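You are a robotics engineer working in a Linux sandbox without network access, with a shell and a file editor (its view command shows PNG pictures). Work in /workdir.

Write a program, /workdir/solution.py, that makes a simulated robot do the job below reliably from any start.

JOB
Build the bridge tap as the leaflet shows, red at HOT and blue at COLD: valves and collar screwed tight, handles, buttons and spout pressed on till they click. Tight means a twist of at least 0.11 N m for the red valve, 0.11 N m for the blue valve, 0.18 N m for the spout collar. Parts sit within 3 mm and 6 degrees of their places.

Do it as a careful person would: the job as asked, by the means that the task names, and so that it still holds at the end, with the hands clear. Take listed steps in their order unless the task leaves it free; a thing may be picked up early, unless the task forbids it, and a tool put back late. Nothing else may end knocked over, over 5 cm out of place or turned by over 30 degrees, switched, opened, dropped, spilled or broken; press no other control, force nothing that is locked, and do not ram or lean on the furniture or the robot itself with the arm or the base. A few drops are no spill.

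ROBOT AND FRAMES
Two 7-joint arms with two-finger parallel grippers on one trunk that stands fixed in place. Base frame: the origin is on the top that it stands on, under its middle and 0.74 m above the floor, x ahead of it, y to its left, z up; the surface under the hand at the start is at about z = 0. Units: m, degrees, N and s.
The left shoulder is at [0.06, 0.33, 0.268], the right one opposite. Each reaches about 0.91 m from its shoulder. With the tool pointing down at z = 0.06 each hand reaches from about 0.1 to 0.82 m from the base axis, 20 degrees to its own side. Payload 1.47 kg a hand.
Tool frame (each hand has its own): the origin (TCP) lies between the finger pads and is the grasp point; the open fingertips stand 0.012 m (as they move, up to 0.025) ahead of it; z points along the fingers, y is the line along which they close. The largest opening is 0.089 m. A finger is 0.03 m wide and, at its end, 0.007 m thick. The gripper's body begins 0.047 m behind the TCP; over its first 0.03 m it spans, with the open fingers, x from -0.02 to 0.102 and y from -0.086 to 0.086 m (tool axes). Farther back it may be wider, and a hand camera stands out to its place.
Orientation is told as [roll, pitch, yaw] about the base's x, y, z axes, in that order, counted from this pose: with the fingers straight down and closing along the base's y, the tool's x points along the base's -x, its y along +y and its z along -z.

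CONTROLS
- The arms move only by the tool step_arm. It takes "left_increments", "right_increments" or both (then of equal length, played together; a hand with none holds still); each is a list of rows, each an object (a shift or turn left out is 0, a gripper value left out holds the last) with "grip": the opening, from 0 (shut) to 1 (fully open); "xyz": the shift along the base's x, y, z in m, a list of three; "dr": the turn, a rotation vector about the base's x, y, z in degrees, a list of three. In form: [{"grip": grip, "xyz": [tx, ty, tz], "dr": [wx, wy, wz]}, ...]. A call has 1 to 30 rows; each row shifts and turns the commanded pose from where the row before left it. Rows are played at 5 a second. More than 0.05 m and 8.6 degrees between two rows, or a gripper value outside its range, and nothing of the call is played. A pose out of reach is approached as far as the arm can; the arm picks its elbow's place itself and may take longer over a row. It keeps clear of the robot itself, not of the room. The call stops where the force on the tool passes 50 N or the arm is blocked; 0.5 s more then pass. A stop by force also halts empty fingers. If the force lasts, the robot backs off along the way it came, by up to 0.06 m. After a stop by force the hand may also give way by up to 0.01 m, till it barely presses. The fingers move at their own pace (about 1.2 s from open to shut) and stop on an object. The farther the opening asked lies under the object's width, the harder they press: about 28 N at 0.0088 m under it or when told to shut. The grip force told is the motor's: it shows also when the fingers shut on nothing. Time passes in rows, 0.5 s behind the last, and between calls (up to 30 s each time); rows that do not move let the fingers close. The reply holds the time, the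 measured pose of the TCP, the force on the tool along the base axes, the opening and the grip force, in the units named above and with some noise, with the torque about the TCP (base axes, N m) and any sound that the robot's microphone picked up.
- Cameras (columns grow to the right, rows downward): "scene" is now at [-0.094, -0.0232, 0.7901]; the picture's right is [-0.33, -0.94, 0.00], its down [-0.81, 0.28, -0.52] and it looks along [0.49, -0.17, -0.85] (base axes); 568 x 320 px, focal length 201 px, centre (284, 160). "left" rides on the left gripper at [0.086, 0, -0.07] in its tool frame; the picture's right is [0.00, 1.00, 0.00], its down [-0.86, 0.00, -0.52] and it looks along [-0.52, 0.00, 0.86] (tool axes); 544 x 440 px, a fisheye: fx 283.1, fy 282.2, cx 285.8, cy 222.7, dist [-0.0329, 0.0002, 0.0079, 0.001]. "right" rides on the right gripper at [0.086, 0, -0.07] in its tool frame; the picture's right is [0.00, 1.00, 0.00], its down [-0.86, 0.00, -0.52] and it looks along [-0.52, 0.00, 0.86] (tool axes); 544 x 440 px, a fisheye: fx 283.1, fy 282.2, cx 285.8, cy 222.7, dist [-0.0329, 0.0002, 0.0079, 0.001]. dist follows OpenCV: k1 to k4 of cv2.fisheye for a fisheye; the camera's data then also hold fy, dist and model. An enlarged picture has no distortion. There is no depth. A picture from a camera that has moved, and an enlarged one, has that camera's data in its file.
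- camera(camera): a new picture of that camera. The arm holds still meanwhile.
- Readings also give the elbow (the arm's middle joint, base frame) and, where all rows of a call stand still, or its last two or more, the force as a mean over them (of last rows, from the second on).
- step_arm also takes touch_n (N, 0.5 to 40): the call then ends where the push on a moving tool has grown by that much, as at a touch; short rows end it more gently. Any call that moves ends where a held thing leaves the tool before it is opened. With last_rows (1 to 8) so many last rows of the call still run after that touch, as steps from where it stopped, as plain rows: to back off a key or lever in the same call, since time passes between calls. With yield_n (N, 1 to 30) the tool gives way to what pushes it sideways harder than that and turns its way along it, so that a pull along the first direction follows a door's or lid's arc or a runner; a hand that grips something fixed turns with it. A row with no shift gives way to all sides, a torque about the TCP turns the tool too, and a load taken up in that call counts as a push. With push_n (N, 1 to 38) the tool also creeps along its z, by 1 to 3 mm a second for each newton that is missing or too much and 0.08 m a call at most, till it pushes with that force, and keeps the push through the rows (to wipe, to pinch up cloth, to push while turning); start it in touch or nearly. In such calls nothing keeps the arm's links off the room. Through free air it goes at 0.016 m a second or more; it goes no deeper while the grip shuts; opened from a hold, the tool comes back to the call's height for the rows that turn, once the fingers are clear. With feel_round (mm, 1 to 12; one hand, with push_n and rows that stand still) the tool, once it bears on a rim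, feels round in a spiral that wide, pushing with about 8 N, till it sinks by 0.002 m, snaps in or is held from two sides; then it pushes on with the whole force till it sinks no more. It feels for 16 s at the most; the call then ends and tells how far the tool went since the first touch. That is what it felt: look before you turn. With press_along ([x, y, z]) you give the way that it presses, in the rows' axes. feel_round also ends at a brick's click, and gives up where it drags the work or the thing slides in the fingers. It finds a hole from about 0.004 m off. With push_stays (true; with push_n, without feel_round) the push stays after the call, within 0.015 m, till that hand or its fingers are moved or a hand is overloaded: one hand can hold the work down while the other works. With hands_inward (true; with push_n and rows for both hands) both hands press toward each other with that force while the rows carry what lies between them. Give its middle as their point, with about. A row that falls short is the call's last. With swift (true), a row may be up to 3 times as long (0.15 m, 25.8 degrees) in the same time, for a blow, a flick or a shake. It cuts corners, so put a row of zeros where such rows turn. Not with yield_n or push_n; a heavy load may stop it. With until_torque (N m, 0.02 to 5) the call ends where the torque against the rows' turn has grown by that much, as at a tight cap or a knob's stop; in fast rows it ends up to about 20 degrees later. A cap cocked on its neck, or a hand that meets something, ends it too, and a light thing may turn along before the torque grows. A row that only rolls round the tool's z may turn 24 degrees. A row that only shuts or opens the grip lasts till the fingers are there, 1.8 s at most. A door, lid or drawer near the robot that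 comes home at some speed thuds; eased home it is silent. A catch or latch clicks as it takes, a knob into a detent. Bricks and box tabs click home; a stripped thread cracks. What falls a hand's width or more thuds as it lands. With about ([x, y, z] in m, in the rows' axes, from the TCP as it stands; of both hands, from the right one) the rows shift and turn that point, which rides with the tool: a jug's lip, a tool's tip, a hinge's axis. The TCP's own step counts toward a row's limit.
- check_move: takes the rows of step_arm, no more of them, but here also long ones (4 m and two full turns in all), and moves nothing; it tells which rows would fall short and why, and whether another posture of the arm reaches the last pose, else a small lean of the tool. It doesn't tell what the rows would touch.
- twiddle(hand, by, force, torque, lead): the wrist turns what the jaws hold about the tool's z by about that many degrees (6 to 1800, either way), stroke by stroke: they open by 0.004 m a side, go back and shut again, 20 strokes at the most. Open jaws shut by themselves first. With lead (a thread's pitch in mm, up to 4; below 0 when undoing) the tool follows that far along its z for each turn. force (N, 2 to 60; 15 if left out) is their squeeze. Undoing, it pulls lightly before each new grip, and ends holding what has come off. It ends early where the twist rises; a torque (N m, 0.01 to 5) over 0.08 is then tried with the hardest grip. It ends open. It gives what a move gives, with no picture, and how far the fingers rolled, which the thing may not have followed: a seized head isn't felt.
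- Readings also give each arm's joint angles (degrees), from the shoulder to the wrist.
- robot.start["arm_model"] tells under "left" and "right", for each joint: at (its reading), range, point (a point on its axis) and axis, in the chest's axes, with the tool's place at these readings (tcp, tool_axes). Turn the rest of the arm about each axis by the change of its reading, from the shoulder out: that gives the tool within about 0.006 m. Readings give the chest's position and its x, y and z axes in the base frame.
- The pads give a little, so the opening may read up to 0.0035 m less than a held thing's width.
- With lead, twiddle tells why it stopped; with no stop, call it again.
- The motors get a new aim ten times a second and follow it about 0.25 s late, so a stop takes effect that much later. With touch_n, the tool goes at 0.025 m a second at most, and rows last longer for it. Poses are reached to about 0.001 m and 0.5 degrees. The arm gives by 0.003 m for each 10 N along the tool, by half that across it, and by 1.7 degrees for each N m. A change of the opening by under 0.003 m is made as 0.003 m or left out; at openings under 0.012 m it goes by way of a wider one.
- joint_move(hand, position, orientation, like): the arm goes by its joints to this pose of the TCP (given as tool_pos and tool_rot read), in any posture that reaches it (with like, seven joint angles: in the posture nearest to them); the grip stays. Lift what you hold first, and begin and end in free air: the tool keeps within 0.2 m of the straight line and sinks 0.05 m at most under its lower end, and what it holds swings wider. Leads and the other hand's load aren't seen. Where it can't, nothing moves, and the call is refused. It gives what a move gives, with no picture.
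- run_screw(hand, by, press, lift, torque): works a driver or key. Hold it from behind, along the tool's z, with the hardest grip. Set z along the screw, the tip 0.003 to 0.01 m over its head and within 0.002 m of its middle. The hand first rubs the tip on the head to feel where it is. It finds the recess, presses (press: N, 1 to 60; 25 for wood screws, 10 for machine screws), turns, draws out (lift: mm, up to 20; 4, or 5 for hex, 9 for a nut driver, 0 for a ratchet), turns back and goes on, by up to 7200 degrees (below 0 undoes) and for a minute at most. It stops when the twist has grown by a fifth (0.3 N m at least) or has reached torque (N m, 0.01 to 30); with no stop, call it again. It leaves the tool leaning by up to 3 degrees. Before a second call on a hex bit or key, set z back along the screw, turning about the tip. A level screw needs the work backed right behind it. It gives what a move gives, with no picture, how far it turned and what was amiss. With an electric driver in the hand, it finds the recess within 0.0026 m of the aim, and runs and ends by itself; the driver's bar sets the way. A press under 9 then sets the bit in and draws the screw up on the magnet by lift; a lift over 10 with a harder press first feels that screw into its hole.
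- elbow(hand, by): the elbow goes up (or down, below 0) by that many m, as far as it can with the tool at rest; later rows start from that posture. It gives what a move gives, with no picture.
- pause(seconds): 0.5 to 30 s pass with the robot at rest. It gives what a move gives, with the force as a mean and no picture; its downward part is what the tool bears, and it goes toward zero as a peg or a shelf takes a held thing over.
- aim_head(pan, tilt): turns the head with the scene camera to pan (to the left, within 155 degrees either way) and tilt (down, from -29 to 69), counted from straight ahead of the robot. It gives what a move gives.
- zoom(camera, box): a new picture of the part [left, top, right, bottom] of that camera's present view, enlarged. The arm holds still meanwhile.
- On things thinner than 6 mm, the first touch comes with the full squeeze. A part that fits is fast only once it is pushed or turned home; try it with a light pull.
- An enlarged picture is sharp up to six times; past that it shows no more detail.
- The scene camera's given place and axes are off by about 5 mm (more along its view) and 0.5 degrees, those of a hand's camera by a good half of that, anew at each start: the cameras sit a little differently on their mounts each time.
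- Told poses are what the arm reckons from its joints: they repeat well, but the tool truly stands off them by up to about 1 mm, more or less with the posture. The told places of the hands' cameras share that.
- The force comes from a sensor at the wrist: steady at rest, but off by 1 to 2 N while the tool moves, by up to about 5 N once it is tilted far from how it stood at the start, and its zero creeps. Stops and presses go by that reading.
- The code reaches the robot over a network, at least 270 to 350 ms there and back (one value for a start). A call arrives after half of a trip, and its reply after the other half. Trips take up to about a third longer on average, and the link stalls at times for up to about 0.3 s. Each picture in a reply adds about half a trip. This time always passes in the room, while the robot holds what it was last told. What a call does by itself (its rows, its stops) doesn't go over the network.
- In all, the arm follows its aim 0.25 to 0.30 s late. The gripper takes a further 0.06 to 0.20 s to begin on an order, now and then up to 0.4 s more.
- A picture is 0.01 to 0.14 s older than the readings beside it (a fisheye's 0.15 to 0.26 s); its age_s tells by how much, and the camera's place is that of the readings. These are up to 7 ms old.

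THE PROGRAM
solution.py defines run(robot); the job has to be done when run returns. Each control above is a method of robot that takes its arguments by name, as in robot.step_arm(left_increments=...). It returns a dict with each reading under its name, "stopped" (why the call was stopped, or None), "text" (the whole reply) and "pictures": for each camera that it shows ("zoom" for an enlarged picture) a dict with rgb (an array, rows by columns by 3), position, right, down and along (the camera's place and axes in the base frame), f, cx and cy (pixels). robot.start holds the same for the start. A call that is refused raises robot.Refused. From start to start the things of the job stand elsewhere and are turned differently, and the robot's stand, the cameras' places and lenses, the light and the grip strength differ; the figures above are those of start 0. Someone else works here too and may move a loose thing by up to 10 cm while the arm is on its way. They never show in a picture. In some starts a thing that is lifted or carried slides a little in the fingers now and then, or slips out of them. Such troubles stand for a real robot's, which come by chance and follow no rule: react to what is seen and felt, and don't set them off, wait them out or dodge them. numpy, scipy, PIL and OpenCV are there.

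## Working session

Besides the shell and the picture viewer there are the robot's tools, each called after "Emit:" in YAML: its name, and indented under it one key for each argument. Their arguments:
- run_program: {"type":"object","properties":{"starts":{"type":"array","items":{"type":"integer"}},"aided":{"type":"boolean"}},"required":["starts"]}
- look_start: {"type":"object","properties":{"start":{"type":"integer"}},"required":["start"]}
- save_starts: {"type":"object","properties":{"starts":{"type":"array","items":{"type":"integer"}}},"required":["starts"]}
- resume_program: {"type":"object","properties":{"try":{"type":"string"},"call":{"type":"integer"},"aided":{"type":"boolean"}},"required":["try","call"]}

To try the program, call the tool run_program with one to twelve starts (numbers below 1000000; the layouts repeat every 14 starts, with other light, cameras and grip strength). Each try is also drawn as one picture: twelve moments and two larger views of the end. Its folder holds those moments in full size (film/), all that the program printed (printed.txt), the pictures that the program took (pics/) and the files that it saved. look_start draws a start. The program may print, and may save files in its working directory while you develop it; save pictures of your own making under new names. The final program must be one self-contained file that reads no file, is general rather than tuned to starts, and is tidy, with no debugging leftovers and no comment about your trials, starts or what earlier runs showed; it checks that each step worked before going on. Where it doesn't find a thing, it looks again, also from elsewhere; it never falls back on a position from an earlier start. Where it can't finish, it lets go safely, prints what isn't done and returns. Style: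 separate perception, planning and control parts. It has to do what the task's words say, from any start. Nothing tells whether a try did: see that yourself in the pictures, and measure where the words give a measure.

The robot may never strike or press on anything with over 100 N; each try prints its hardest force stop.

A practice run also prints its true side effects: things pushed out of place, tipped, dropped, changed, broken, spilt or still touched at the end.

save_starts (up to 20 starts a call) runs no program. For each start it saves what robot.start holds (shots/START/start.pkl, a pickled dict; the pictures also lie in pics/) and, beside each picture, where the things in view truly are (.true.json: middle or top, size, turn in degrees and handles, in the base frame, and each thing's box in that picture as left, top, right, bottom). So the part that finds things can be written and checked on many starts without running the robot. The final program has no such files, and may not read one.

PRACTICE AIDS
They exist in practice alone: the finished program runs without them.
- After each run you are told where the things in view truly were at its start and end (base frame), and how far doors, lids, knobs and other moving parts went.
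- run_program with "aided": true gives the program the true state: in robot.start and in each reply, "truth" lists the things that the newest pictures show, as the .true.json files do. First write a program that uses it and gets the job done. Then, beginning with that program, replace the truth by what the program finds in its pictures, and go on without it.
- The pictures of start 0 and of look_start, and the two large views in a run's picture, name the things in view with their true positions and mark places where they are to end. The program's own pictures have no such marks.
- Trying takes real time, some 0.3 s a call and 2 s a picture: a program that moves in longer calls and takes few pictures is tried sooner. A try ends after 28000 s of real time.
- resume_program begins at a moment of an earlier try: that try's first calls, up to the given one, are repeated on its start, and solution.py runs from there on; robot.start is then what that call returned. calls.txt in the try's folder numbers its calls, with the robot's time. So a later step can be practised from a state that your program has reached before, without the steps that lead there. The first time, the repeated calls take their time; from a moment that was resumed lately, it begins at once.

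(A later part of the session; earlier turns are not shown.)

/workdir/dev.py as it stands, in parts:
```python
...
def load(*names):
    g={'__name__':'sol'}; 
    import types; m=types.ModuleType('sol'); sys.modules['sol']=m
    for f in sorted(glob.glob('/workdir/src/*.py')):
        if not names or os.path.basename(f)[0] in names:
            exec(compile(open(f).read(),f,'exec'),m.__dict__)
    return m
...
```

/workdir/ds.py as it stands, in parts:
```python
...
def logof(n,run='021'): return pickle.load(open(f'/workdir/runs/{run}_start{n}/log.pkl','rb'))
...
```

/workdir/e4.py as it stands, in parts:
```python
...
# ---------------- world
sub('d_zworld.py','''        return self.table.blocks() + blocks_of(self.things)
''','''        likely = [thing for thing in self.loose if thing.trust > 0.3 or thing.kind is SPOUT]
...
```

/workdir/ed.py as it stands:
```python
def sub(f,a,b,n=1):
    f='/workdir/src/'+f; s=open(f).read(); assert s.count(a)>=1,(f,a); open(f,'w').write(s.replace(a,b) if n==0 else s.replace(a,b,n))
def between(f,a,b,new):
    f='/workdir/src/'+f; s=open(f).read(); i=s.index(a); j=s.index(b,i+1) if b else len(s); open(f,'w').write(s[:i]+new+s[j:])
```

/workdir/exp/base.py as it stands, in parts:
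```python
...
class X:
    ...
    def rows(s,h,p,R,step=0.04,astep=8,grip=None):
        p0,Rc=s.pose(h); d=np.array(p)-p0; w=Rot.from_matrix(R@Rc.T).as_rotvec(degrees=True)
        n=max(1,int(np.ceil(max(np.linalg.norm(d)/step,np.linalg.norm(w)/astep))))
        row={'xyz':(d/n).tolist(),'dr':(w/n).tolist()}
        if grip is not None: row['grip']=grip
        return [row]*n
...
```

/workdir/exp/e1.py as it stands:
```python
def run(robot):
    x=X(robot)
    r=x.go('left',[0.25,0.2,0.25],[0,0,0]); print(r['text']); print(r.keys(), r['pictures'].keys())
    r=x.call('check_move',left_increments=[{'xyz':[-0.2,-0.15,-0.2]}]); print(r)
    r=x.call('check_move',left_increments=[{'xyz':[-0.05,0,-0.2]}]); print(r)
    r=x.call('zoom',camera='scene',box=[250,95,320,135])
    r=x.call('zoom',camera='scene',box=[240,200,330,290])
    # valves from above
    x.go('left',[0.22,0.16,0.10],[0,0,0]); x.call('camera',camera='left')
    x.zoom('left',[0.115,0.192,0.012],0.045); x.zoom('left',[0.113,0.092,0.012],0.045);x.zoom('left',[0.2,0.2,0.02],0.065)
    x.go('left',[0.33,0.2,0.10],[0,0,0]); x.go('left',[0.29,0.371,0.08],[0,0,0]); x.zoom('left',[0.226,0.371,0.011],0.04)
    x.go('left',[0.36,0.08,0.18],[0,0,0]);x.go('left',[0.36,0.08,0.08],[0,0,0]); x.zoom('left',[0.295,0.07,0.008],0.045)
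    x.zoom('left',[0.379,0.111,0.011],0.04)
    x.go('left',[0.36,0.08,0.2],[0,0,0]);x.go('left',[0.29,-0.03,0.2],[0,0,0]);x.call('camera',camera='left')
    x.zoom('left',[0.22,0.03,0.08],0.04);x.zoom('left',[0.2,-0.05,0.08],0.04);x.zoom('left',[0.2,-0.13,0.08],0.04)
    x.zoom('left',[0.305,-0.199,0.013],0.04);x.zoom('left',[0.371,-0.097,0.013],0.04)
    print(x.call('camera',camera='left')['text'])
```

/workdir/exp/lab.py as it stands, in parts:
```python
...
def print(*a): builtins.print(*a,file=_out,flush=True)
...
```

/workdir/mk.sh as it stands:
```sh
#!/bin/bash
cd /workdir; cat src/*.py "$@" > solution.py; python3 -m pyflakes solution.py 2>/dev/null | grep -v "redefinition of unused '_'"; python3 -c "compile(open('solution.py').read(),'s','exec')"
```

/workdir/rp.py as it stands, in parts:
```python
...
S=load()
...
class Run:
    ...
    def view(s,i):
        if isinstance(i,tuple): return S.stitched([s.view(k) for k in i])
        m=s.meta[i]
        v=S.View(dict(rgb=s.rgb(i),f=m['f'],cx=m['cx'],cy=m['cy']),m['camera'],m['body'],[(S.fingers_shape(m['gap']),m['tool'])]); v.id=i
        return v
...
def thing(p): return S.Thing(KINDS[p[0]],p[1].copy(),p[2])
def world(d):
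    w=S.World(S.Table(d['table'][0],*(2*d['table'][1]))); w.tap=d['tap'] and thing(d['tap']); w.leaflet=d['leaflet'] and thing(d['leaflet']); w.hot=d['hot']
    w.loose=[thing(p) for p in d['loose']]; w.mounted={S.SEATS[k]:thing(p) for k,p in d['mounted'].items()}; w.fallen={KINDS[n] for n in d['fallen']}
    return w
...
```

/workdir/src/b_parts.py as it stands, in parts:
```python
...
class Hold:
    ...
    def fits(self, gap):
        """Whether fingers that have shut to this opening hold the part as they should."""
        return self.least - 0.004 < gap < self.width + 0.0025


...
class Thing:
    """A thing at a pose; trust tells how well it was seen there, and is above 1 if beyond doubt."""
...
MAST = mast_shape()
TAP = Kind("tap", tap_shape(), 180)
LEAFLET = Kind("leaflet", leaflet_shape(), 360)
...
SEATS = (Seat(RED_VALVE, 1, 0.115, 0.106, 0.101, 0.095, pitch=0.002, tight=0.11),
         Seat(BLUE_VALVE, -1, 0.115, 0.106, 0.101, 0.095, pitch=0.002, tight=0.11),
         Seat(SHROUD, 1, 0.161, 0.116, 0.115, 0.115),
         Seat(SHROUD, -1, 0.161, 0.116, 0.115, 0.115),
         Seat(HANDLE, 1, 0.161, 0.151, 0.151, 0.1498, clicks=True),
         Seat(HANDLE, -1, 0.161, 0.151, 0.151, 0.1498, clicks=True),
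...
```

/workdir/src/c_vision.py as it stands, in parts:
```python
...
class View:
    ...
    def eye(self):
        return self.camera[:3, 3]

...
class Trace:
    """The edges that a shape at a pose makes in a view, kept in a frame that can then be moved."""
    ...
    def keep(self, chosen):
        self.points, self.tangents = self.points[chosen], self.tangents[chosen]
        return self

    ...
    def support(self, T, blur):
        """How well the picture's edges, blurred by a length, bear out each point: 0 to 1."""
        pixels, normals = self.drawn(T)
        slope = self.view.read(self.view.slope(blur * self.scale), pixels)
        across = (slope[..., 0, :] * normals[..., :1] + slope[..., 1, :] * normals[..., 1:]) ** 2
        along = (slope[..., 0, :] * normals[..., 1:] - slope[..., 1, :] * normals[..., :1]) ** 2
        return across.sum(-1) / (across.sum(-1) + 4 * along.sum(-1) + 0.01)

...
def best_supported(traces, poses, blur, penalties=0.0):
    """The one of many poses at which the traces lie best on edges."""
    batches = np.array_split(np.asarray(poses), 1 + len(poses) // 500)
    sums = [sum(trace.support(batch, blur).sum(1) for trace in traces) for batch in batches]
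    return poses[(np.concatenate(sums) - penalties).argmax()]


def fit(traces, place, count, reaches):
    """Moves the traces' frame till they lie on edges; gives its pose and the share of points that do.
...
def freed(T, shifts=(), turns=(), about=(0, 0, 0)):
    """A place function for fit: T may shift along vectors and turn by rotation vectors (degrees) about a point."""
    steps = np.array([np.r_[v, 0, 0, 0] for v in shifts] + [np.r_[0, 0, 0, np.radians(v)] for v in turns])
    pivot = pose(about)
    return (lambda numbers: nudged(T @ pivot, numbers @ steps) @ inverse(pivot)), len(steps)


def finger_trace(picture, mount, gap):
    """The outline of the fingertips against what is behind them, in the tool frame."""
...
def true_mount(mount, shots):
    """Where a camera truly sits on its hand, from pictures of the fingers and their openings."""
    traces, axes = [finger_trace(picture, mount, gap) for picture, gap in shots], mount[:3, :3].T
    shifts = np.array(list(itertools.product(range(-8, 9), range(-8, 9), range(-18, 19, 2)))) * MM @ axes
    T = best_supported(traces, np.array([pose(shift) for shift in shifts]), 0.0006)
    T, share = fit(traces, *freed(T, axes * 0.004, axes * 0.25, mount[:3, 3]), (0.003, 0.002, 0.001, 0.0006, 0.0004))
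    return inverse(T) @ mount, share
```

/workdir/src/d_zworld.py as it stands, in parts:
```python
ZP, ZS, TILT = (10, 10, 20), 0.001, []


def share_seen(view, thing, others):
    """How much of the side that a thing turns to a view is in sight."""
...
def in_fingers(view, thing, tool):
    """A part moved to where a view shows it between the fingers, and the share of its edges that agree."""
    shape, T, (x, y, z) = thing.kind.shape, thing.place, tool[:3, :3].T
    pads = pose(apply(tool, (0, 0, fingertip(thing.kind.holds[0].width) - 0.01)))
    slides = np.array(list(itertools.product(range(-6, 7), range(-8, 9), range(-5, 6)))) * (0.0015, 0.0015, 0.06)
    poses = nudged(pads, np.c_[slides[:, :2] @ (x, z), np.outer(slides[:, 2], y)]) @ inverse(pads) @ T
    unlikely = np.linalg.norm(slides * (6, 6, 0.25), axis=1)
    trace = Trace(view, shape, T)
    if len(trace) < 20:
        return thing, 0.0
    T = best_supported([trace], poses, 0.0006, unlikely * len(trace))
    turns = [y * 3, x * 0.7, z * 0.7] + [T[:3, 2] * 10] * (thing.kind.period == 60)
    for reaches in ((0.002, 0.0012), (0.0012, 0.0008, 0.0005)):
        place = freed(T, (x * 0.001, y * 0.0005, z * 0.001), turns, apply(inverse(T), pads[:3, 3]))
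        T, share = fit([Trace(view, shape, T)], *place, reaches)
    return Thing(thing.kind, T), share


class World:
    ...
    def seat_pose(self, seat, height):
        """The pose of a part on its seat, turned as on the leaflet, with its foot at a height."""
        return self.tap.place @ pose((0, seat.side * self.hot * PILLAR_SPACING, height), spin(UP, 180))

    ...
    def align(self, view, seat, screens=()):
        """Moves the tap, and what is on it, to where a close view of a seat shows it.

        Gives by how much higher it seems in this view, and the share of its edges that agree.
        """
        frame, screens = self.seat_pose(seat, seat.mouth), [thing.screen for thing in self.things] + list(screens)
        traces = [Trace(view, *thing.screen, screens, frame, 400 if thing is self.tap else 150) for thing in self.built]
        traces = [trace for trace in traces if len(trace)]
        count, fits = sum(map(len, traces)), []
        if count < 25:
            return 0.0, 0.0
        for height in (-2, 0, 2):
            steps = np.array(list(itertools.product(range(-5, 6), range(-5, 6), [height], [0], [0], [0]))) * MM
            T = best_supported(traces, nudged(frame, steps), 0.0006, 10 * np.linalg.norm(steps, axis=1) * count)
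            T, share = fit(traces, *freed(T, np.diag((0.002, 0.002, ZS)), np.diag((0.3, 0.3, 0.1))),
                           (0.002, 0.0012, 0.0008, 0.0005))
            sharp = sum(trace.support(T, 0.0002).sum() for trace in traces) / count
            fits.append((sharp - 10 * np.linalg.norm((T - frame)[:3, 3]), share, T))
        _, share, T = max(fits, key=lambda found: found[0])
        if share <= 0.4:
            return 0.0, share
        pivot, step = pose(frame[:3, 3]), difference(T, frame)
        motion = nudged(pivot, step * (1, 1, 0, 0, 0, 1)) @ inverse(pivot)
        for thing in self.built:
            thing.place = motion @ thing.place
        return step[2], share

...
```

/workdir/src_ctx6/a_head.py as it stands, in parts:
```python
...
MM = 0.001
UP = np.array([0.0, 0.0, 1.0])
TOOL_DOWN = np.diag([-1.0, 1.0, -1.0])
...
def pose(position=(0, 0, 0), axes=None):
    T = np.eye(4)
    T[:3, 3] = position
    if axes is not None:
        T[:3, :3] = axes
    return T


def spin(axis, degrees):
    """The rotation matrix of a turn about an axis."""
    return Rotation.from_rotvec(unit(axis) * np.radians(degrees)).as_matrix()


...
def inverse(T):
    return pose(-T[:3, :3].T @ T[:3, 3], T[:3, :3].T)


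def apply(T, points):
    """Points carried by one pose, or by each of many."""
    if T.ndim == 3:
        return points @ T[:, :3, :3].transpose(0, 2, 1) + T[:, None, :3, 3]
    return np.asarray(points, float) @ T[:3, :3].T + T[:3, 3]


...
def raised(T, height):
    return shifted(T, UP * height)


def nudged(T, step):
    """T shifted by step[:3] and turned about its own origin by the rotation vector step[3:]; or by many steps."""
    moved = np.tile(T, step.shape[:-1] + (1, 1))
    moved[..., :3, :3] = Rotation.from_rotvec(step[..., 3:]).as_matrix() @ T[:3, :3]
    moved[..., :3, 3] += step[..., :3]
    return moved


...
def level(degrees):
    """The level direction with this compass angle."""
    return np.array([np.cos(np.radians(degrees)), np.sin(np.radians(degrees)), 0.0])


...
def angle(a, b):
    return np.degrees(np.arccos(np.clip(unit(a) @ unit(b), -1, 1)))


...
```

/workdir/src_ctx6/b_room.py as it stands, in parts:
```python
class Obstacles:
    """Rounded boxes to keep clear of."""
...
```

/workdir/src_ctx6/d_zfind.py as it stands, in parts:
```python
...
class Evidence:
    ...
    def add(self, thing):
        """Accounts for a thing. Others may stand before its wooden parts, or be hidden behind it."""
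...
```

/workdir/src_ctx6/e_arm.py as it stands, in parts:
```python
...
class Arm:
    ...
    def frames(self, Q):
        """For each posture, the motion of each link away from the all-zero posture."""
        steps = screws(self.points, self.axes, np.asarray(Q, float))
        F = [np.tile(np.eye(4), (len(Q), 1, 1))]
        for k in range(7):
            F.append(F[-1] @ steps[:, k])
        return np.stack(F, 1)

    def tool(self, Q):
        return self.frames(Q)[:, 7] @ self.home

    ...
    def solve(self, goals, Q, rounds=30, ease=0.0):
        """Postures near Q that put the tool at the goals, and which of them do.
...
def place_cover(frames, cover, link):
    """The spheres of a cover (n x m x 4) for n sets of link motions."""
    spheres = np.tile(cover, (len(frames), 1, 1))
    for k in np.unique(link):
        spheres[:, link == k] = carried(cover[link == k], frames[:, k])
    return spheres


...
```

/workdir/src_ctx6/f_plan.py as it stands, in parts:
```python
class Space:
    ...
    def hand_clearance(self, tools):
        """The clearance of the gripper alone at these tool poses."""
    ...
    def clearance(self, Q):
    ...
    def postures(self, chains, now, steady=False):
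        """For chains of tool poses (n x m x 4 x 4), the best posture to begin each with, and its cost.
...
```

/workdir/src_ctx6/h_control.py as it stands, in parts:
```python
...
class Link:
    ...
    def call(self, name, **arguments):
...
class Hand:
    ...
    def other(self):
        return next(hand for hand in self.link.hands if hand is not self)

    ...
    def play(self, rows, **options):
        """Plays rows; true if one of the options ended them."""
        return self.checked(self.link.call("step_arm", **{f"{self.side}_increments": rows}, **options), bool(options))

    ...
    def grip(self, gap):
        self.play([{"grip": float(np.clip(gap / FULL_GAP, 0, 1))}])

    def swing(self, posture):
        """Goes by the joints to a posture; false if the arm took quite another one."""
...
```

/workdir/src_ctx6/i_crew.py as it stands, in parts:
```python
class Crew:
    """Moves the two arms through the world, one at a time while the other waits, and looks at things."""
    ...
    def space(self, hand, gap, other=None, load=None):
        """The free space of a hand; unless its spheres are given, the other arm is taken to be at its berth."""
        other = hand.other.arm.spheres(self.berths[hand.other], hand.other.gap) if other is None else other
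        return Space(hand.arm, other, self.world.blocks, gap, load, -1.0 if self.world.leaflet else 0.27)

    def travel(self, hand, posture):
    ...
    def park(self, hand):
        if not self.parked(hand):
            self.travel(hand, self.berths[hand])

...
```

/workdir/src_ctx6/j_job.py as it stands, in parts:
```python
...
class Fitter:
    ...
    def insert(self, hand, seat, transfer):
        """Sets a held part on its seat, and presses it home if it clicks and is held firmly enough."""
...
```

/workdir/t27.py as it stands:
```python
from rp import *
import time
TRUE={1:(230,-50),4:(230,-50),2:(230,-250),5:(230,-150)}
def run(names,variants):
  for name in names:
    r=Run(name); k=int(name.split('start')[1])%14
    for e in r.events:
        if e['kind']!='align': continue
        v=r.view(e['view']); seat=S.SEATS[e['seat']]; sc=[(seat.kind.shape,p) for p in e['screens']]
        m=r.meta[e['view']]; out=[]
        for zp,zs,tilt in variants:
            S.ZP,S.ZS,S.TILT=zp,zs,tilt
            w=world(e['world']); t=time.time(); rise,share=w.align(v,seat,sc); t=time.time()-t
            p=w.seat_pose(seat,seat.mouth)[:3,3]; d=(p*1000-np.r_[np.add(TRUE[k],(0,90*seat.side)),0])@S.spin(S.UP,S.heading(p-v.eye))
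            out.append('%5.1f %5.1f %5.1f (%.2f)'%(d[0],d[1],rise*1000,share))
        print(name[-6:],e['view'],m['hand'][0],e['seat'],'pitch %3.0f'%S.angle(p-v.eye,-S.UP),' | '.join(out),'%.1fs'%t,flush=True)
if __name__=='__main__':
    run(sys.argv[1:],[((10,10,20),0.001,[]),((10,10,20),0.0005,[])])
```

View /workdir/m.png

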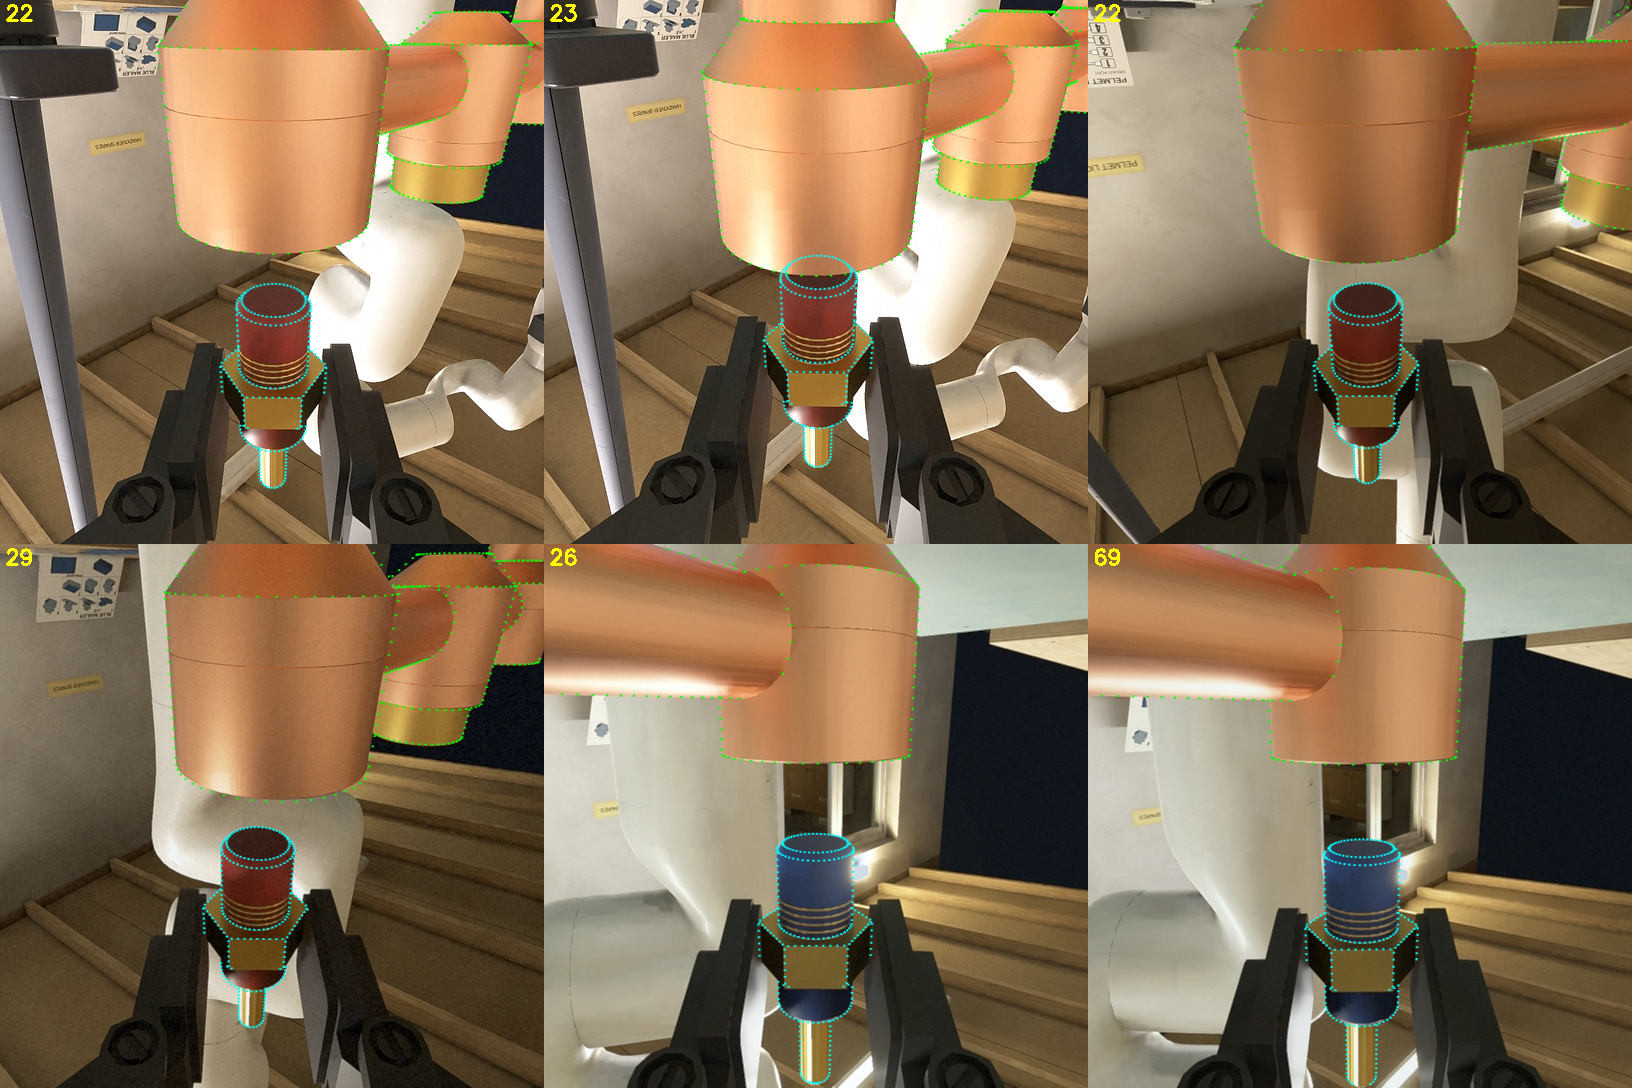

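```bash
cd /workdir; export OMP_NUM_THREADS=1 OPENBLAS_NUM_THREADS=1; cat > t28.py <<'E'
from rp import *
import collections
TRUE={1:(230,-50),4:(230,-50),2:(230,-250),5:(230,-150),6:(230,-50),10:(230,-50)}
for k in (7,9,11,12,13): TRUE[k]=(230,-250)
for name in sys.argv[1:]:
    r=Run(name); k=int(name.split('start')[1])%14; res=collections.defaultdict(list)
    for e in r.events:
        if e['kind'] not in('align','held'): continue
        v=r.view(e['view']); m=r.meta[e['view']]; tool=m['tool']
        if e['kind']=='align' and k in TRUE:
            seat=S.SEATS[e['seat']]; sc=[(seat.kind.shape,p) for p in e['screens']]
            w=world(e['world']); rise,share=w.align(v,seat,sc); frame=w.seat_pose(seat,seat.mouth)
            screens=[t.screen for t in w.things]+sc
            tr=[S.Trace(v,*t.screen,screens,frame,600) for t in w.built]; T=S.raised(frame,rise)
            for _ in range(3): T,share=S.fit(tr,*S.freed(T,np.eye(3)*0.01,np.diag((.5,.5,.5))),(0.0008,0.0005,0.0003))
            d=(T[:3,3]*1000-np.r_[np.add(TRUE[k],(0,90*seat.side)),seat.mouth*1000])@tool[:3,:3]
            if share>0.5: res[m['hand'],'tap',S.angle(tool[:3,2],-S.UP)>50].append(d)
        elif e['kind']=='held':
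            t0=thing(e['thing']); t,share=S.in_fingers(v,t0,tool); T=t.place
            if share<0.4: continue
            for _ in range(3): T,share=S.fit([S.Trace(v,t.kind.shape,T,most=600)],*S.freed(T,np.eye(3)*0.01,np.diag((.7,.7,.7)),t.kind.shape.middle),(0.0008,0.0005,0.0003))
            key=(m['hand'],t.kind.name)
            fresh=res.get('last')!=key or m['t']-res['t']>30; res['last']=key; res['t']=m['t']
            res[key+(False,)].append((S.apply(T,t.kind.shape.middle)-t0.middle)*1000@tool[:3,:3])
    res.pop('last',0); res.pop('t',0)
    for key in sorted(res): a=np.array(res[key]); print(name[-7:],key,len(a),np.round(np.median(a,0),1),np.round(1.48*np.median(np.abs(a-np.median(a,0)),0),1))
E
ls runs | tail -12; (python3 t28.py 024_start1 024_start2 > o1.txt &  python3 t28.py 024_start4 024_start5 > o2.txt; wait); cat o1.txt o2.txt; grep -h "mount" runs/024*/out.txt
```

```text
021_start21
021_start22
021_start23
021_start24
021_start25
021_start29
023_start1
023_start4
024_start1
024_start2
024_start4
024_start5
_start1 ('left', 'blue valve', False) 3 [ 0.3 -0.  -0.1] [0.3 0.  0.1]
_start1 ('left', 'cross handle', False) 18 [-0.1 -0.  -0. ] [0.2 0.  0.1]
_start1 ('left', 'red valve', False) 3 [ 0.1 -0.   0. ] [0.2 0.1 0.4]
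_start1 ('left', 'tap', np.False_) 16 [-0.5  0.9  0.8] [0.5 0.3 0.8]
_start1 ('left', 'tap', np.True_) 6 [-0.   0.9  0.6] [0.1 0.2 0.2]
_start1 ('left', 'valve shroud', False) 3 [ 0.1 -0.  -0.1] [0. 0. 0.]
_start1 ('right', 'blue valve', False) 6 [ 0.2 -0.  -0.1] [0.2 0.1 0.1]
_start1 ('right', 'cross handle', False) 13 [-0.1  0.   0. ] [0.1 0.  0.1]
_start1 ('right', 'red valve', False) 2 [-0.1 -0.4  0.2] [0.  0.5 0.2]
_start1 ('right', 'tap', np.False_) 2 [-1.  -1.2  0.7] [0.9 0.6 0.5]
_start1 ('right', 'tap', np.True_) 1 [-1.4 -1.2  1.9] [0. 0. 0.]
_start2 ('left', 'blue valve', False) 3 [ 0.2 -0.  -0.2] [0.2 0.1 0.2]
_start2 ('left', 'red valve', False) 7 [-0.1 -0.  -0.1] [0.4 0.1 0.4]
_start2 ('left', 'tap', np.False_) 8 [-1.5  0.9  0.5] [0.6 0.3 0.1]
_start2 ('left', 'tap', np.True_) 4 [-0.7  0.2 -0.1] [0.1 0.2 0. ]
_start2 ('right', 'blue valve', False) 6 [ 0.1 -0.  -0.1] [0.3 0.1 0.2]
_start2 ('right', 'red valve', False) 10 [ 0.1 -0.  -0.1] [0.4 0.  0.2]
_start2 ('right', 'tap', np.False_) 2 [-0.6 -0.8  1. ] [0.2 0.5 0.2]
_start2 ('right', 'tap', np.True_) 4 [-1.  -1.5  0.4] [0.1 0.2 0.4]
_start4 ('left', 'blue valve', False) 19 [-0.5  0.   0.6] [0.2 0.1 0.3]
_start4 ('left', 'red valve', False) 11 [-0.1 -0.   0. ] [0.3 0.1 0.3]
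_start4 ('left', 'tap', np.False_) 8 [ 0.7 -0.5  1.1] [0.3 0.6 0.6]
_start4 ('left', 'tap', np.True_) 18 [ 0.8 -0.3 -0.6] [0.2 0.2 0.2]
_start4 ('right', 'blue valve', False) 6 [-0.1  0.   0.1] [0.1 0.1 0.1]
_start4 ('right', 'red valve', False) 9 [0.  0.  0.3] [0.3 0.  0.2]
_start4 ('right', 'tap', np.False_) 2 [0.2 1.  1.5] [0.4 0.1 0.1]
_start4 ('right', 'tap', np.True_) 3 [-0.7  1.6  0.2] [0.1 0.1 0. ]
_start5 ('left', 'blue valve', False) 12 [-0.1 -0.   0.1] [0.1 0.  0.2]
_start5 ('left', 'tap', np.False_) 2 [-0.5  0.5  1.8] [0.  0.2 0.3]
_start5 ('left', 'tap', np.True_) 7 [-1.1  0.2  1.9] [0.3 0.1 0.2]
_start5 ('right', 'blue valve', False) 28 [ 0.1  0.  -0.1] [0.2 0.  0.3]
_start5 ('right', 'red valve', False) 3 [ 0.1  0.  -0.2] [0.1 0.1 0.2]
_start5 ('right', 'tap', np.False_) 8 [-0.6 -0.1  0.9] [0.2 0.7 0.6]
_start5 ('right', 'tap', np.True_) 19 [-2.  -0.2  1.5] [0.1 0.1 0.1]
  30.2 mount [-0.6 1.2 0.2][0.1 -0.0 -0.3] 0.97
  60.8 mount [-0.2 1.6 0.9][-0.0 -0.0 -0.1] 0.99
  29.5 mount [0.8 -6.2 -1.2][0.1 -0.0 0.1] 0.98
  61.1 mount [-1.3 1.1 2.4][0.1 -0.0 0.0] 0.98
  29.9 mount [-1.1 -0.0 3.1][-0.0 -0.0 0.1] 0.86
  59.7 mount [1.0 1.6 3.2][-0.1 0.0 0.0] 0.94
  29.0 mount [-1.6 -0.1 -3.6][0.0 -0.0 -0.1] 0.80
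  57.9 mount [-2.2 -0.0 6.6][0.1 -0.0 0.0] 0.98
```

```bash
cd /workdir; export OMP_NUM_THREADS=1 OPENBLAS_NUM_THREADS=1; cat > /tmp/e.py <<'E'
import sys; sys.path.insert(0,'/workdir')
from ed import *
sub('d_zworld.py','ZP, ZS, TILT = (10, 10, 20), 0.001, []\n\n\n','')
between('d_zworld.py','        for height in (-2, 0, 2):','        if share <= 0.4:','''        for height in (-2, 0, 2):
            steps = np.array(list(itertools.product(range(-5, 6), range(-5, 6), [height], [0], [0], [0]))) * MM
            T = best_supported(traces, nudged(frame, steps), 0.0006, 10 * np.linalg.norm(steps, axis=1) * count)
            for reaches in ((0.002, 0.0012, 0.0008), (0.0008, 0.0005), (0.0005, 0.0004)):
                T, share = fit(traces, *freed(T, np.diag((0.004, 0.004, 0.0015)), np.diag((0.2, 0.2, 0.07))), reaches)
            sharp = sum(trace.support(T, 0.0002).sum() for trace in traces) / count
            fits.append((sharp - 10 * np.linalg.norm((T - frame)[:3, 3]), share, T))
        _, share, T = max(fits, key=lambda found: found[0])
''')
sub('d_zworld.py','(x * 0.001, y * 0.0005, z * 0.001)','(x * 0.002, y * 0.0005, z * 0.002)')
E
python3 /tmp/e.py
sed -i 's/run(sys.argv\[1:\],.*/run(sys.argv[1:],[((10,10,20),0.001,[])])/' t27.py
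(python3 t27.py 024_start1 024_start2 > o1.txt &  python3 t27.py 024_start4 024_start5 > o2.txt; wait); cat o1.txt o2.txt | cut -c6-60 | sed 's/pitch//' | awk 'NR%3!=0' | paste - - - | sed 's/  */ /g'
```

```text
1 22 l 0 110 0.4 0.9 -0.0 (0.82) 0.1s	1 23 l 0 115 0.7 0.9 0.3 (0.82) 0.1s	1 25 l 0 29 0.8 0.4 -1.0 (0.72) 0.1s
1 26 l 0 30 1.3 1.0 -2.6 (0.74) 0.1s	1 37 l 1 22 0.1 0.3 -1.1 (0.71) 0.1s	1 38 l 1 22 0.1 0.6 -0.4 (0.71) 0.1s
1 43 l 1 116 0.4 1.2 0.1 (0.90) 0.1s	1 44 l 1 103 0.5 0.9 0.1 (0.88) 0.1s	1 46 l 1 30 0.5 0.6 -1.3 (0.67) 0.1s
1 50 l 2 39 0.6 0.8 -0.3 (0.84) 0.2s	1 52 l 2 43 0.1 0.9 -0.3 (0.74) 0.2s	1 54 l 3 26 0.0 0.5 -0.6 (0.67) 0.2s
1 59 l 4 39 1.2 1.7 -0.9 (0.66) 0.2s	1 60 l 4 32 0.3 0.8 -0.1 (0.64) 0.1s	1 95 l 5 27 0.1 0.7 -1.1 (0.61) 0.2s
1 114 r 5 27 1.9 -0.9 -0.5 (0.69) 0.1s	1 143 l 5 26 0.3 0.8 -0.4 (0.69) 0.1s	2 22 r 0 111 0.5 -1.5 1.2 (0.73) 0.1s
2 29 l 0 110 -1.0 -0.7 0.8 (0.64) 0.1s	2 32 l 0 22 1.6 1.0 -0.4 (0.66) 0.1s	2 36 l 0 22 2.0 0.0 -0.4 (0.75) 0.1s
2 41 r 0 111 -0.3 -0.9 0.9 (0.77) 0.1s	2 45 l 0 22 0.2 0.7 -0.4 (0.73) 0.1s	2 49 l 0 32 -0.1 -0.3 -0.6 (0.73) 0.1s
2 51 l 0 41 -0.2 -0.5 -0.1 (0.58) 0.1s	2 52 l 0 30 1.6 -0.4 0.1 (0.68) 0.1s	2 59 r 1 21 0.6 -0.4 -0.9 (0.75) 0.1s
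2 63 r 1 110 0.4 -1.5 1.0 (1.00) 0.1s	2 70 r 1 111 1.4 -1.8 0.8 (0.74) 0.1s	4 20 r 0 23 -0.1 1.0 -1.6 (0.79) 0.1s
4 27 l 0 22 -1.0 -0.7 -1.6 (0.84) 0.1s	4 31 l 0 111 -0.5 -0.3 -0.6 (0.73) 0.1s	4 35 l 0 22 -1.0 -0.6 -1.7 (0.81) 0.1s
4 39 r 0 95 0.2 1.6 0.7 (0.96) 0.1s	4 50 l 0 112 -0.9 -0.4 -0.6 (0.69) 0.1s	4 51 l 0 117 -0.6 -0.3 -0.6 (0.76) 0.1s
4 53 l 0 29 -1.0 0.4 -0.7 (0.69) 0.1s	4 54 l 0 30 -0.7 -0.9 -1.0 (0.80) 0.1s	4 59 l 1 90 -0.9 -0.1 -0.1 (1.00) 0.1s
4 60 l 1 90 -0.6 -0.2 -0.3 (0.98) 0.1s	4 62 l 1 90 -0.9 -0.2 -0.6 (0.98) 0.1s	4 63 l 1 90 -1.2 -0.1 -0.4 (0.99) 0.1s
4 67 l 1 22 0.3 -0.2 -1.5 (0.67) 0.1s	4 71 r 1 94 0.2 1.6 0.6 (0.75) 0.1s	4 78 l 1 85 -1.1 -0.4 -0.4 (0.86) 0.1s
4 79 l 1 89 -0.6 -0.5 -0.4 (0.79) 0.1s	4 81 l 1 89 -1.1 -0.6 -0.5 (0.76) 0.1s	4 82 l 1 89 -0.9 -0.6 -0.5 (0.81) 0.1s
4 86 l 1 22 0.3 -0.2 -1.2 (0.69) 0.1s	4 90 r 1 95 0.2 1.5 0.7 (0.75) 0.1s	5 19 r 0 35 0.6 -0.5 -0.2 (0.69) 0.1s
5 20 r 0 30 0.5 -0.4 -0.7 (0.68) 0.1s	5 22 r 0 31 1.5 -0.5 -0.5 (0.72) 0.1s	5 26 r 1 94 2.0 0.0 1.8 (1.00) 0.1s
5 28 r 1 100 2.0 -0.2 1.6 (0.98) 0.1s	5 29 r 1 100 1.9 -0.1 1.5 (0.97) 0.1s	5 31 r 1 100 2.2 -0.2 1.5 (0.97) 0.1s
5 32 r 1 100 2.1 -0.1 1.8 (0.97) 0.1s	5 36 r 1 21 2.1 0.6 -2.7 (0.74) 0.2s	5 40 l 1 16 0.6 -0.3 0.1 (0.59) 0.1s
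5 42 l 1 16 0.6 -0.3 0.5 (0.61) 0.1s	5 43 l 1 16 0.7 -0.2 0.7 (0.60) 0.1s	5 45 l 1 16 0.6 -0.1 0.5 (0.59) 0.1s
5 46 l 1 17 0.6 -0.2 0.3 (0.62) 0.1s	5 50 l 1 21 0.4 0.4 -1.3 (0.74) 0.1s	5 53 l 1 21 0.5 0.6 -1.4 (0.74) 0.2s
5 62 r 1 101 2.0 -0.2 1.7 (0.96) 0.2s	5 65 r 1 24 0.5 0.8 -0.9 (0.74) 0.1s	5 70 r 1 100 2.1 -0.1 1.6 (0.98) 0.2s
5 71 r 1 100 2.1 -0.2 1.6 (0.93) 0.2s	5 73 r 1 101 2.0 -0.1 1.6 (0.96) 0.2s	5 74 r 1 100 2.3 -0.2 1.7 (1.00) 0.1s
5 76 r 1 100 1.9 -0.2 1.7 (0.98) 0.2s	5 77 r 1 101 2.0 -0.0 1.5 (0.97) 0.2s	
```

```bash
cd /workdir; cat t2.py | head -30; cat ds.py | head -40; ls runs | head -70 | tr '\n' ' '
```

```text
from ds import *; from mont import mont; import time
S=load(); ims=[]; out={}
for n in (16,17,18,19,20,21,22,23,24,25,29):
    L=logof(n)['log']
    for h in S.HANDS:
        E=[e for e in L if e['tag']=='finger' and e['hand']==h]
        out[n,h],share=S.true_mount(E[0]['mount'],[(e,e['gap'] if e['gap']>0.001 else -0.0015) for e in E]); d=S.difference(S.inverse(E[0]['mount'])@out[n,h],np.eye(4))
        A=[e for e in L if e['hand']==h][:7]
        print(n,h,(d[:3]*1000).round(1),np.degrees(d[3:]).round(2),round(share,2),'creep',np.round([np.linalg.norm(e['tool'][:3,3]-A[-1]['tool'][:3,3])*1000 for e in A[:6]],1))
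pickle.dump(out,open('mounts.pkl','wb'))
"""survey dataset helpers"""
from dev import *; import json
def truth(n):
    T={}
    for f in glob.glob(f'/workdir/shots/{n%14}/pics/*.true.json'):
        for t in json.load(open(f))['things']:
            T[(t['name'],tuple(t.get('centre',t.get('top'))))]=t
    return list(T.values())
def logof(n,run='021'): return pickle.load(open(f'/workdir/runs/{run}_start{n}/log.pkl','rb'))
def view(S,e,mount=None):
    mount=e['mount'] if mount is None else mount
    return S.View(e,e['tool']@mount,e['body'],[(S.fingers_shape(e['gap'] if e['gap']>0.001 else -0.0014),e['tool'])])
def kinds(S): return {k.name:k for k in vars(S).values() if isinstance(k,S.Kind)}
def true_things(S,n):
    K=kinds(S); out=[]; seen=[]
    for t in truth(n):
        k=K[t['name']]; c=np.array(t['centre']); R=S.spin(S.UP,t['yaw'])
        if k in (S.RED_VALVE,S.BLUE_VALVE):
            R=R@S.spin((1,0,0),t['tilt']); T=S.pose(c-R[:,2]*0.033,R)
        elif k is S.SPOUT:
            R=S.spin(S.UP,t['yaw']-90); T=S.pose(np.array([c[0],c[1],0.010])-R[:,0]*0.053,R@S.spin((0,1,0),2))
        else:
            if k is S.SPOUT_BLOCK: R=S.spin(S.UP,t['yaw']-90)
            if k is S.LEAFLET: R=S.spin(S.UP,t['yaw']+90)
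            T=S.pose([c[0],c[1],0],R)
        out.append(S.Thing(k,T))
    return out
def stations(S,n):
    D=logof(n); M=pickle.load(open('/workdir/mounts.pkl','rb')); table=S.Table(D['table'][0],*(2*D['table'][1])); V=[]
    for st in range(4):
        E=[e for e in D['log'] if e['tag']=='tile%d'%st]
        v=S.stitched([view(S,e,M[n,e['hand']]) for e in E]); px=v.project(table.cells(0.02)); v.ground=v.commonest_tone(px[v.sees(px)]); V.append(v)
    return table,V
002_start1 003_start1 004_start1 005_start1 006_start1 007_start4 008_start1 009_start1 010_start1 011_start15 011_start29 011_start43 012_start29 013_start29 014_start29 015_start29 016_start29 017_start29 018_start29 019_start29 020_start29 021_start14 021_start16 021_start17 021_start18 021_start19 021_start20 021_start21 021_start22 021_start23 021_start24 021_start25 021_start29 023_start1 023_start4 024_start1 024_start2 024_start4 024_start5 
```

```bash
cd /workdir; export OMP_NUM_THREADS=1 OPENBLAS_NUM_THREADS=1; cat > t29.py <<'E'
from ds import *
S=load(); M=pickle.load(open('mounts.pkl','rb')); rows=[]
for n in (16,17,18,19,20,21,22,23,24,25,29):
    L=logof(n)['log']
    for h in S.HANDS:
        E=[e for e in L if e['tag']=='finger' and e['hand']==h and e['gap']>0.001]
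        told=E[0]['mount']; m,share=S.true_mount(told,[(e,e['gap']) for e in E])
        row=[]
        for e in E:   # per picture, per finger: lateral + axial residual
            for side in(-1,1):
                tr=S.finger_trace(e,m,e['gap']); tr.keep(tr.points[:,1]*side>0); T=np.eye(4)
                for _ in range(3): T,s=S.fit([tr],*S.freed(T,[(0,0.003,0),(0,0,0.003)]),(0.0006,0.0004))
                row+=[T[1,3]*side*1000,T[2,3]*1000]
        row=np.array(row).reshape(-1,2,2).mean(1).ravel()
        along=(m-told)[:3,3]@told[:3,2]*1000
        rows.append(np.r_[along,row]); 
print([round(e['gap'],4) for e in E]); rows=np.array(rows); print(rows.mean(0).round(2),rows.std(0).round(2), len(rows))
E
python3 t29.py
```

```text
[0.0888, 0.03]
[ 2.15 -0.   -0.06  0.02  0.09] [3.66 0.07 0.1  0.04 0.1 ] 22
```

```bash
cd /workdir; export OMP_NUM_THREADS=1 OPENBLAS_NUM_THREADS=1; cat > exp/margin.py <<'E'


def run(robot):
    np.set_printoptions(precision=1, suppress=True, linewidth=200)
    out = open('out.txt', 'w')
    crew = Crew(robot); w = crew.world; rng = np.random.default_rng(1)
    w.tap = Thing(TAP, pose((0.339, -0.297, 0), spin(UP, 45))); w.leaflet = Thing(LEAFLET, pose((0.534, -0.062, 0), spin(UP, 43)))
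    mast = Obstacles(MAST.blocks)
    def parts(hand, q):
        sp = crew.space(hand, hand.gap, hand.other.spheres)
        s = place_cover(sp.arm.frames([q]), sp.cover, sp.link)
        r = {}
        for k in range(2, 8):
            a = s[:, sp.link == k]
            r['mast%d' % k] = mast.clearance(a, 0.1).min(); r['oth%d' % k] = between(a, sp.other)[0]
        for outer, inner in ((7, (0, 1, 2, 3, 4)), (6, (0, 1, 2)), (5, (0, 1)), (4, (0,))):
            for i in inner: r['self%d%d' % (outer, i)] = between(s[:, sp.link == outer], s[:, sp.link == i])[0]
        k = sorted(r, key=r.get)[:2]
        a = s[0][sp.link == 7]; T = hand.arm.tool([q])[0]
        d = np.minimum(mast.clearance(a, 0.1), between(a[:, None], np.vstack([sp.other, sp.arm.cover[sp.arm.link <= 0]])))
        return ' '.join('%s %.1f' % (n, r[n] * 1000) for n in k) + ' at ' + str(apply(inverse(T), a[d.argmin(), :3]) * 1000)
    for hand in crew.hands:
        hand.grip(0.045); crew.park(hand.other)
        for trial in range(27):
            centre = [hand.other.arm.shoulder, np.zeros(3), hand.arm.shoulder][trial % 3] * (1, 1, 0)
            for _ in range(60):
                way = level(rng.uniform(-100, 100)); z = rng.uniform(0.07, 0.11)
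                R = spin(UP, rng.uniform(0, 360)) @ TOOL_DOWN @ spin((0, 1, 0), rng.choice([0, 0, 15, -15, 30, -30]))
                sp = crew.space(hand, hand.gap, hand.other.spheres)
                line = np.array([pose(centre + way * d + UP * z, R) for d in np.arange(0.3, 0.05, -0.003)])
                room = sp.hand_clearance(line); k = np.argmax(room < 0.025)
                if k < 1: continue
                q, c = sp.postures([[line[k - 1]]], hand.joints)
                if np.isfinite(c[0]) and c[0] < 2.5: break
            else: continue
            try: crew.travel(hand, q[0])
            except Trouble as e: print(hand.side, trial, 'no travel', parts(hand, q[0]), file=out, flush=True); continue
            q = hand.joints; last = parts(hand, q)
            rep = crew.link.call('check_move', **{hand.side + '_increments': [{'xyz': (-way * 0.003).tolist()}] * 30})
            for n, T in enumerate(line[k:k + 16]):
                q = hand.arm.solve(T, [q])[0][0]
                if sp.clearance(np.array([q]))[0] < -0.009: print(hand.side, trial, 'never refused', last, file=out, flush=True); break
                try: hand.swing(q); last = parts(hand, hand.joints); q = hand.joints
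                except Trouble as e:
                    print(hand.side, trial, 'step', n + 1, 'ok:', last, '| refused:', parts(hand, q), str(e)[24:60], file=out, flush=True); break
            print('     ', rep['text'][:170].replace('\n', ' '), file=out, flush=True)
            with contextlib.suppress(Trouble): hand.swing(hand.arm.solve(line[k - 1], [hand.joints])[0][0])
        crew.park(hand)
E
./mk.sh exp/margin.py
```

```text
(no output)
```

Emit:
run_program:
  starts: [14]

```text
start 14: the program ran to its end; ended at 1388 s after 1036 calls; force stops 0; side effects: none; picture: runs/025_start14/film.png
truly, at the start (base frame, m): valve shroud middle [0.413, -0.673, 0.016], turned -138.0 degrees; valve shroud middle [0.315, -0.503, 0.016], turned 49.0 degrees; nylon bush middle [0.271, -0.341, 0.013], turned -16.0 degrees; red valve middle [0.173, -0.208, 0.012], turned -105.0 degrees; cross handle middle [0.067, -0.176, 0.011], turned -37.0 degrees; red index button middle [0.294, -0.117, 0.008], turned -53.0 degrees; blue valve middle [0.138, -0.073, 0.012], turned -141.0 degrees; cross handle middle [0.125, 0.043, 0.011], turned -45.0 degrees; blue index button middle [0.303, -0.062, 0.008], turned 56.0 degrees; spout collar middle [0.413, -0.165, 0.013], turned -97.0 degrees; swan neck spout middle [0.719, -0.425, 0.092], turned 45.0 degrees; leaflet middle [0.534, -0.062, 0.133], turned -47.0 degrees
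truly, at the end (base frame, m): valve shroud middle [0.413, -0.673, 0.016], turned -138.0 degrees; valve shroud middle [0.315, -0.503, 0.016], turned 49.0 degrees; nylon bush middle [0.271, -0.341, 0.013], turned -16.0 degrees; red valve middle [0.173, -0.208, 0.012], turned -105.0 degrees; cross handle middle [0.067, -0.176, 0.011], turned -37.0 degrees; red index button middle [0.294, -0.117, 0.008], turned -53.0 degrees; blue valve middle [0.138, -0.073, 0.012], turned -141.0 degrees; cross handle middle [0.125, 0.043, 0.011], turned -45.0 degrees; blue index button middle [0.303, -0.062, 0.008], turned 56.0 degrees; spout collar middle [0.413, -0.165, 0.013], turned -97.0 degrees; swan neck spout middle [0.719, -0.425, 0.092], turned 45.0 degrees
```

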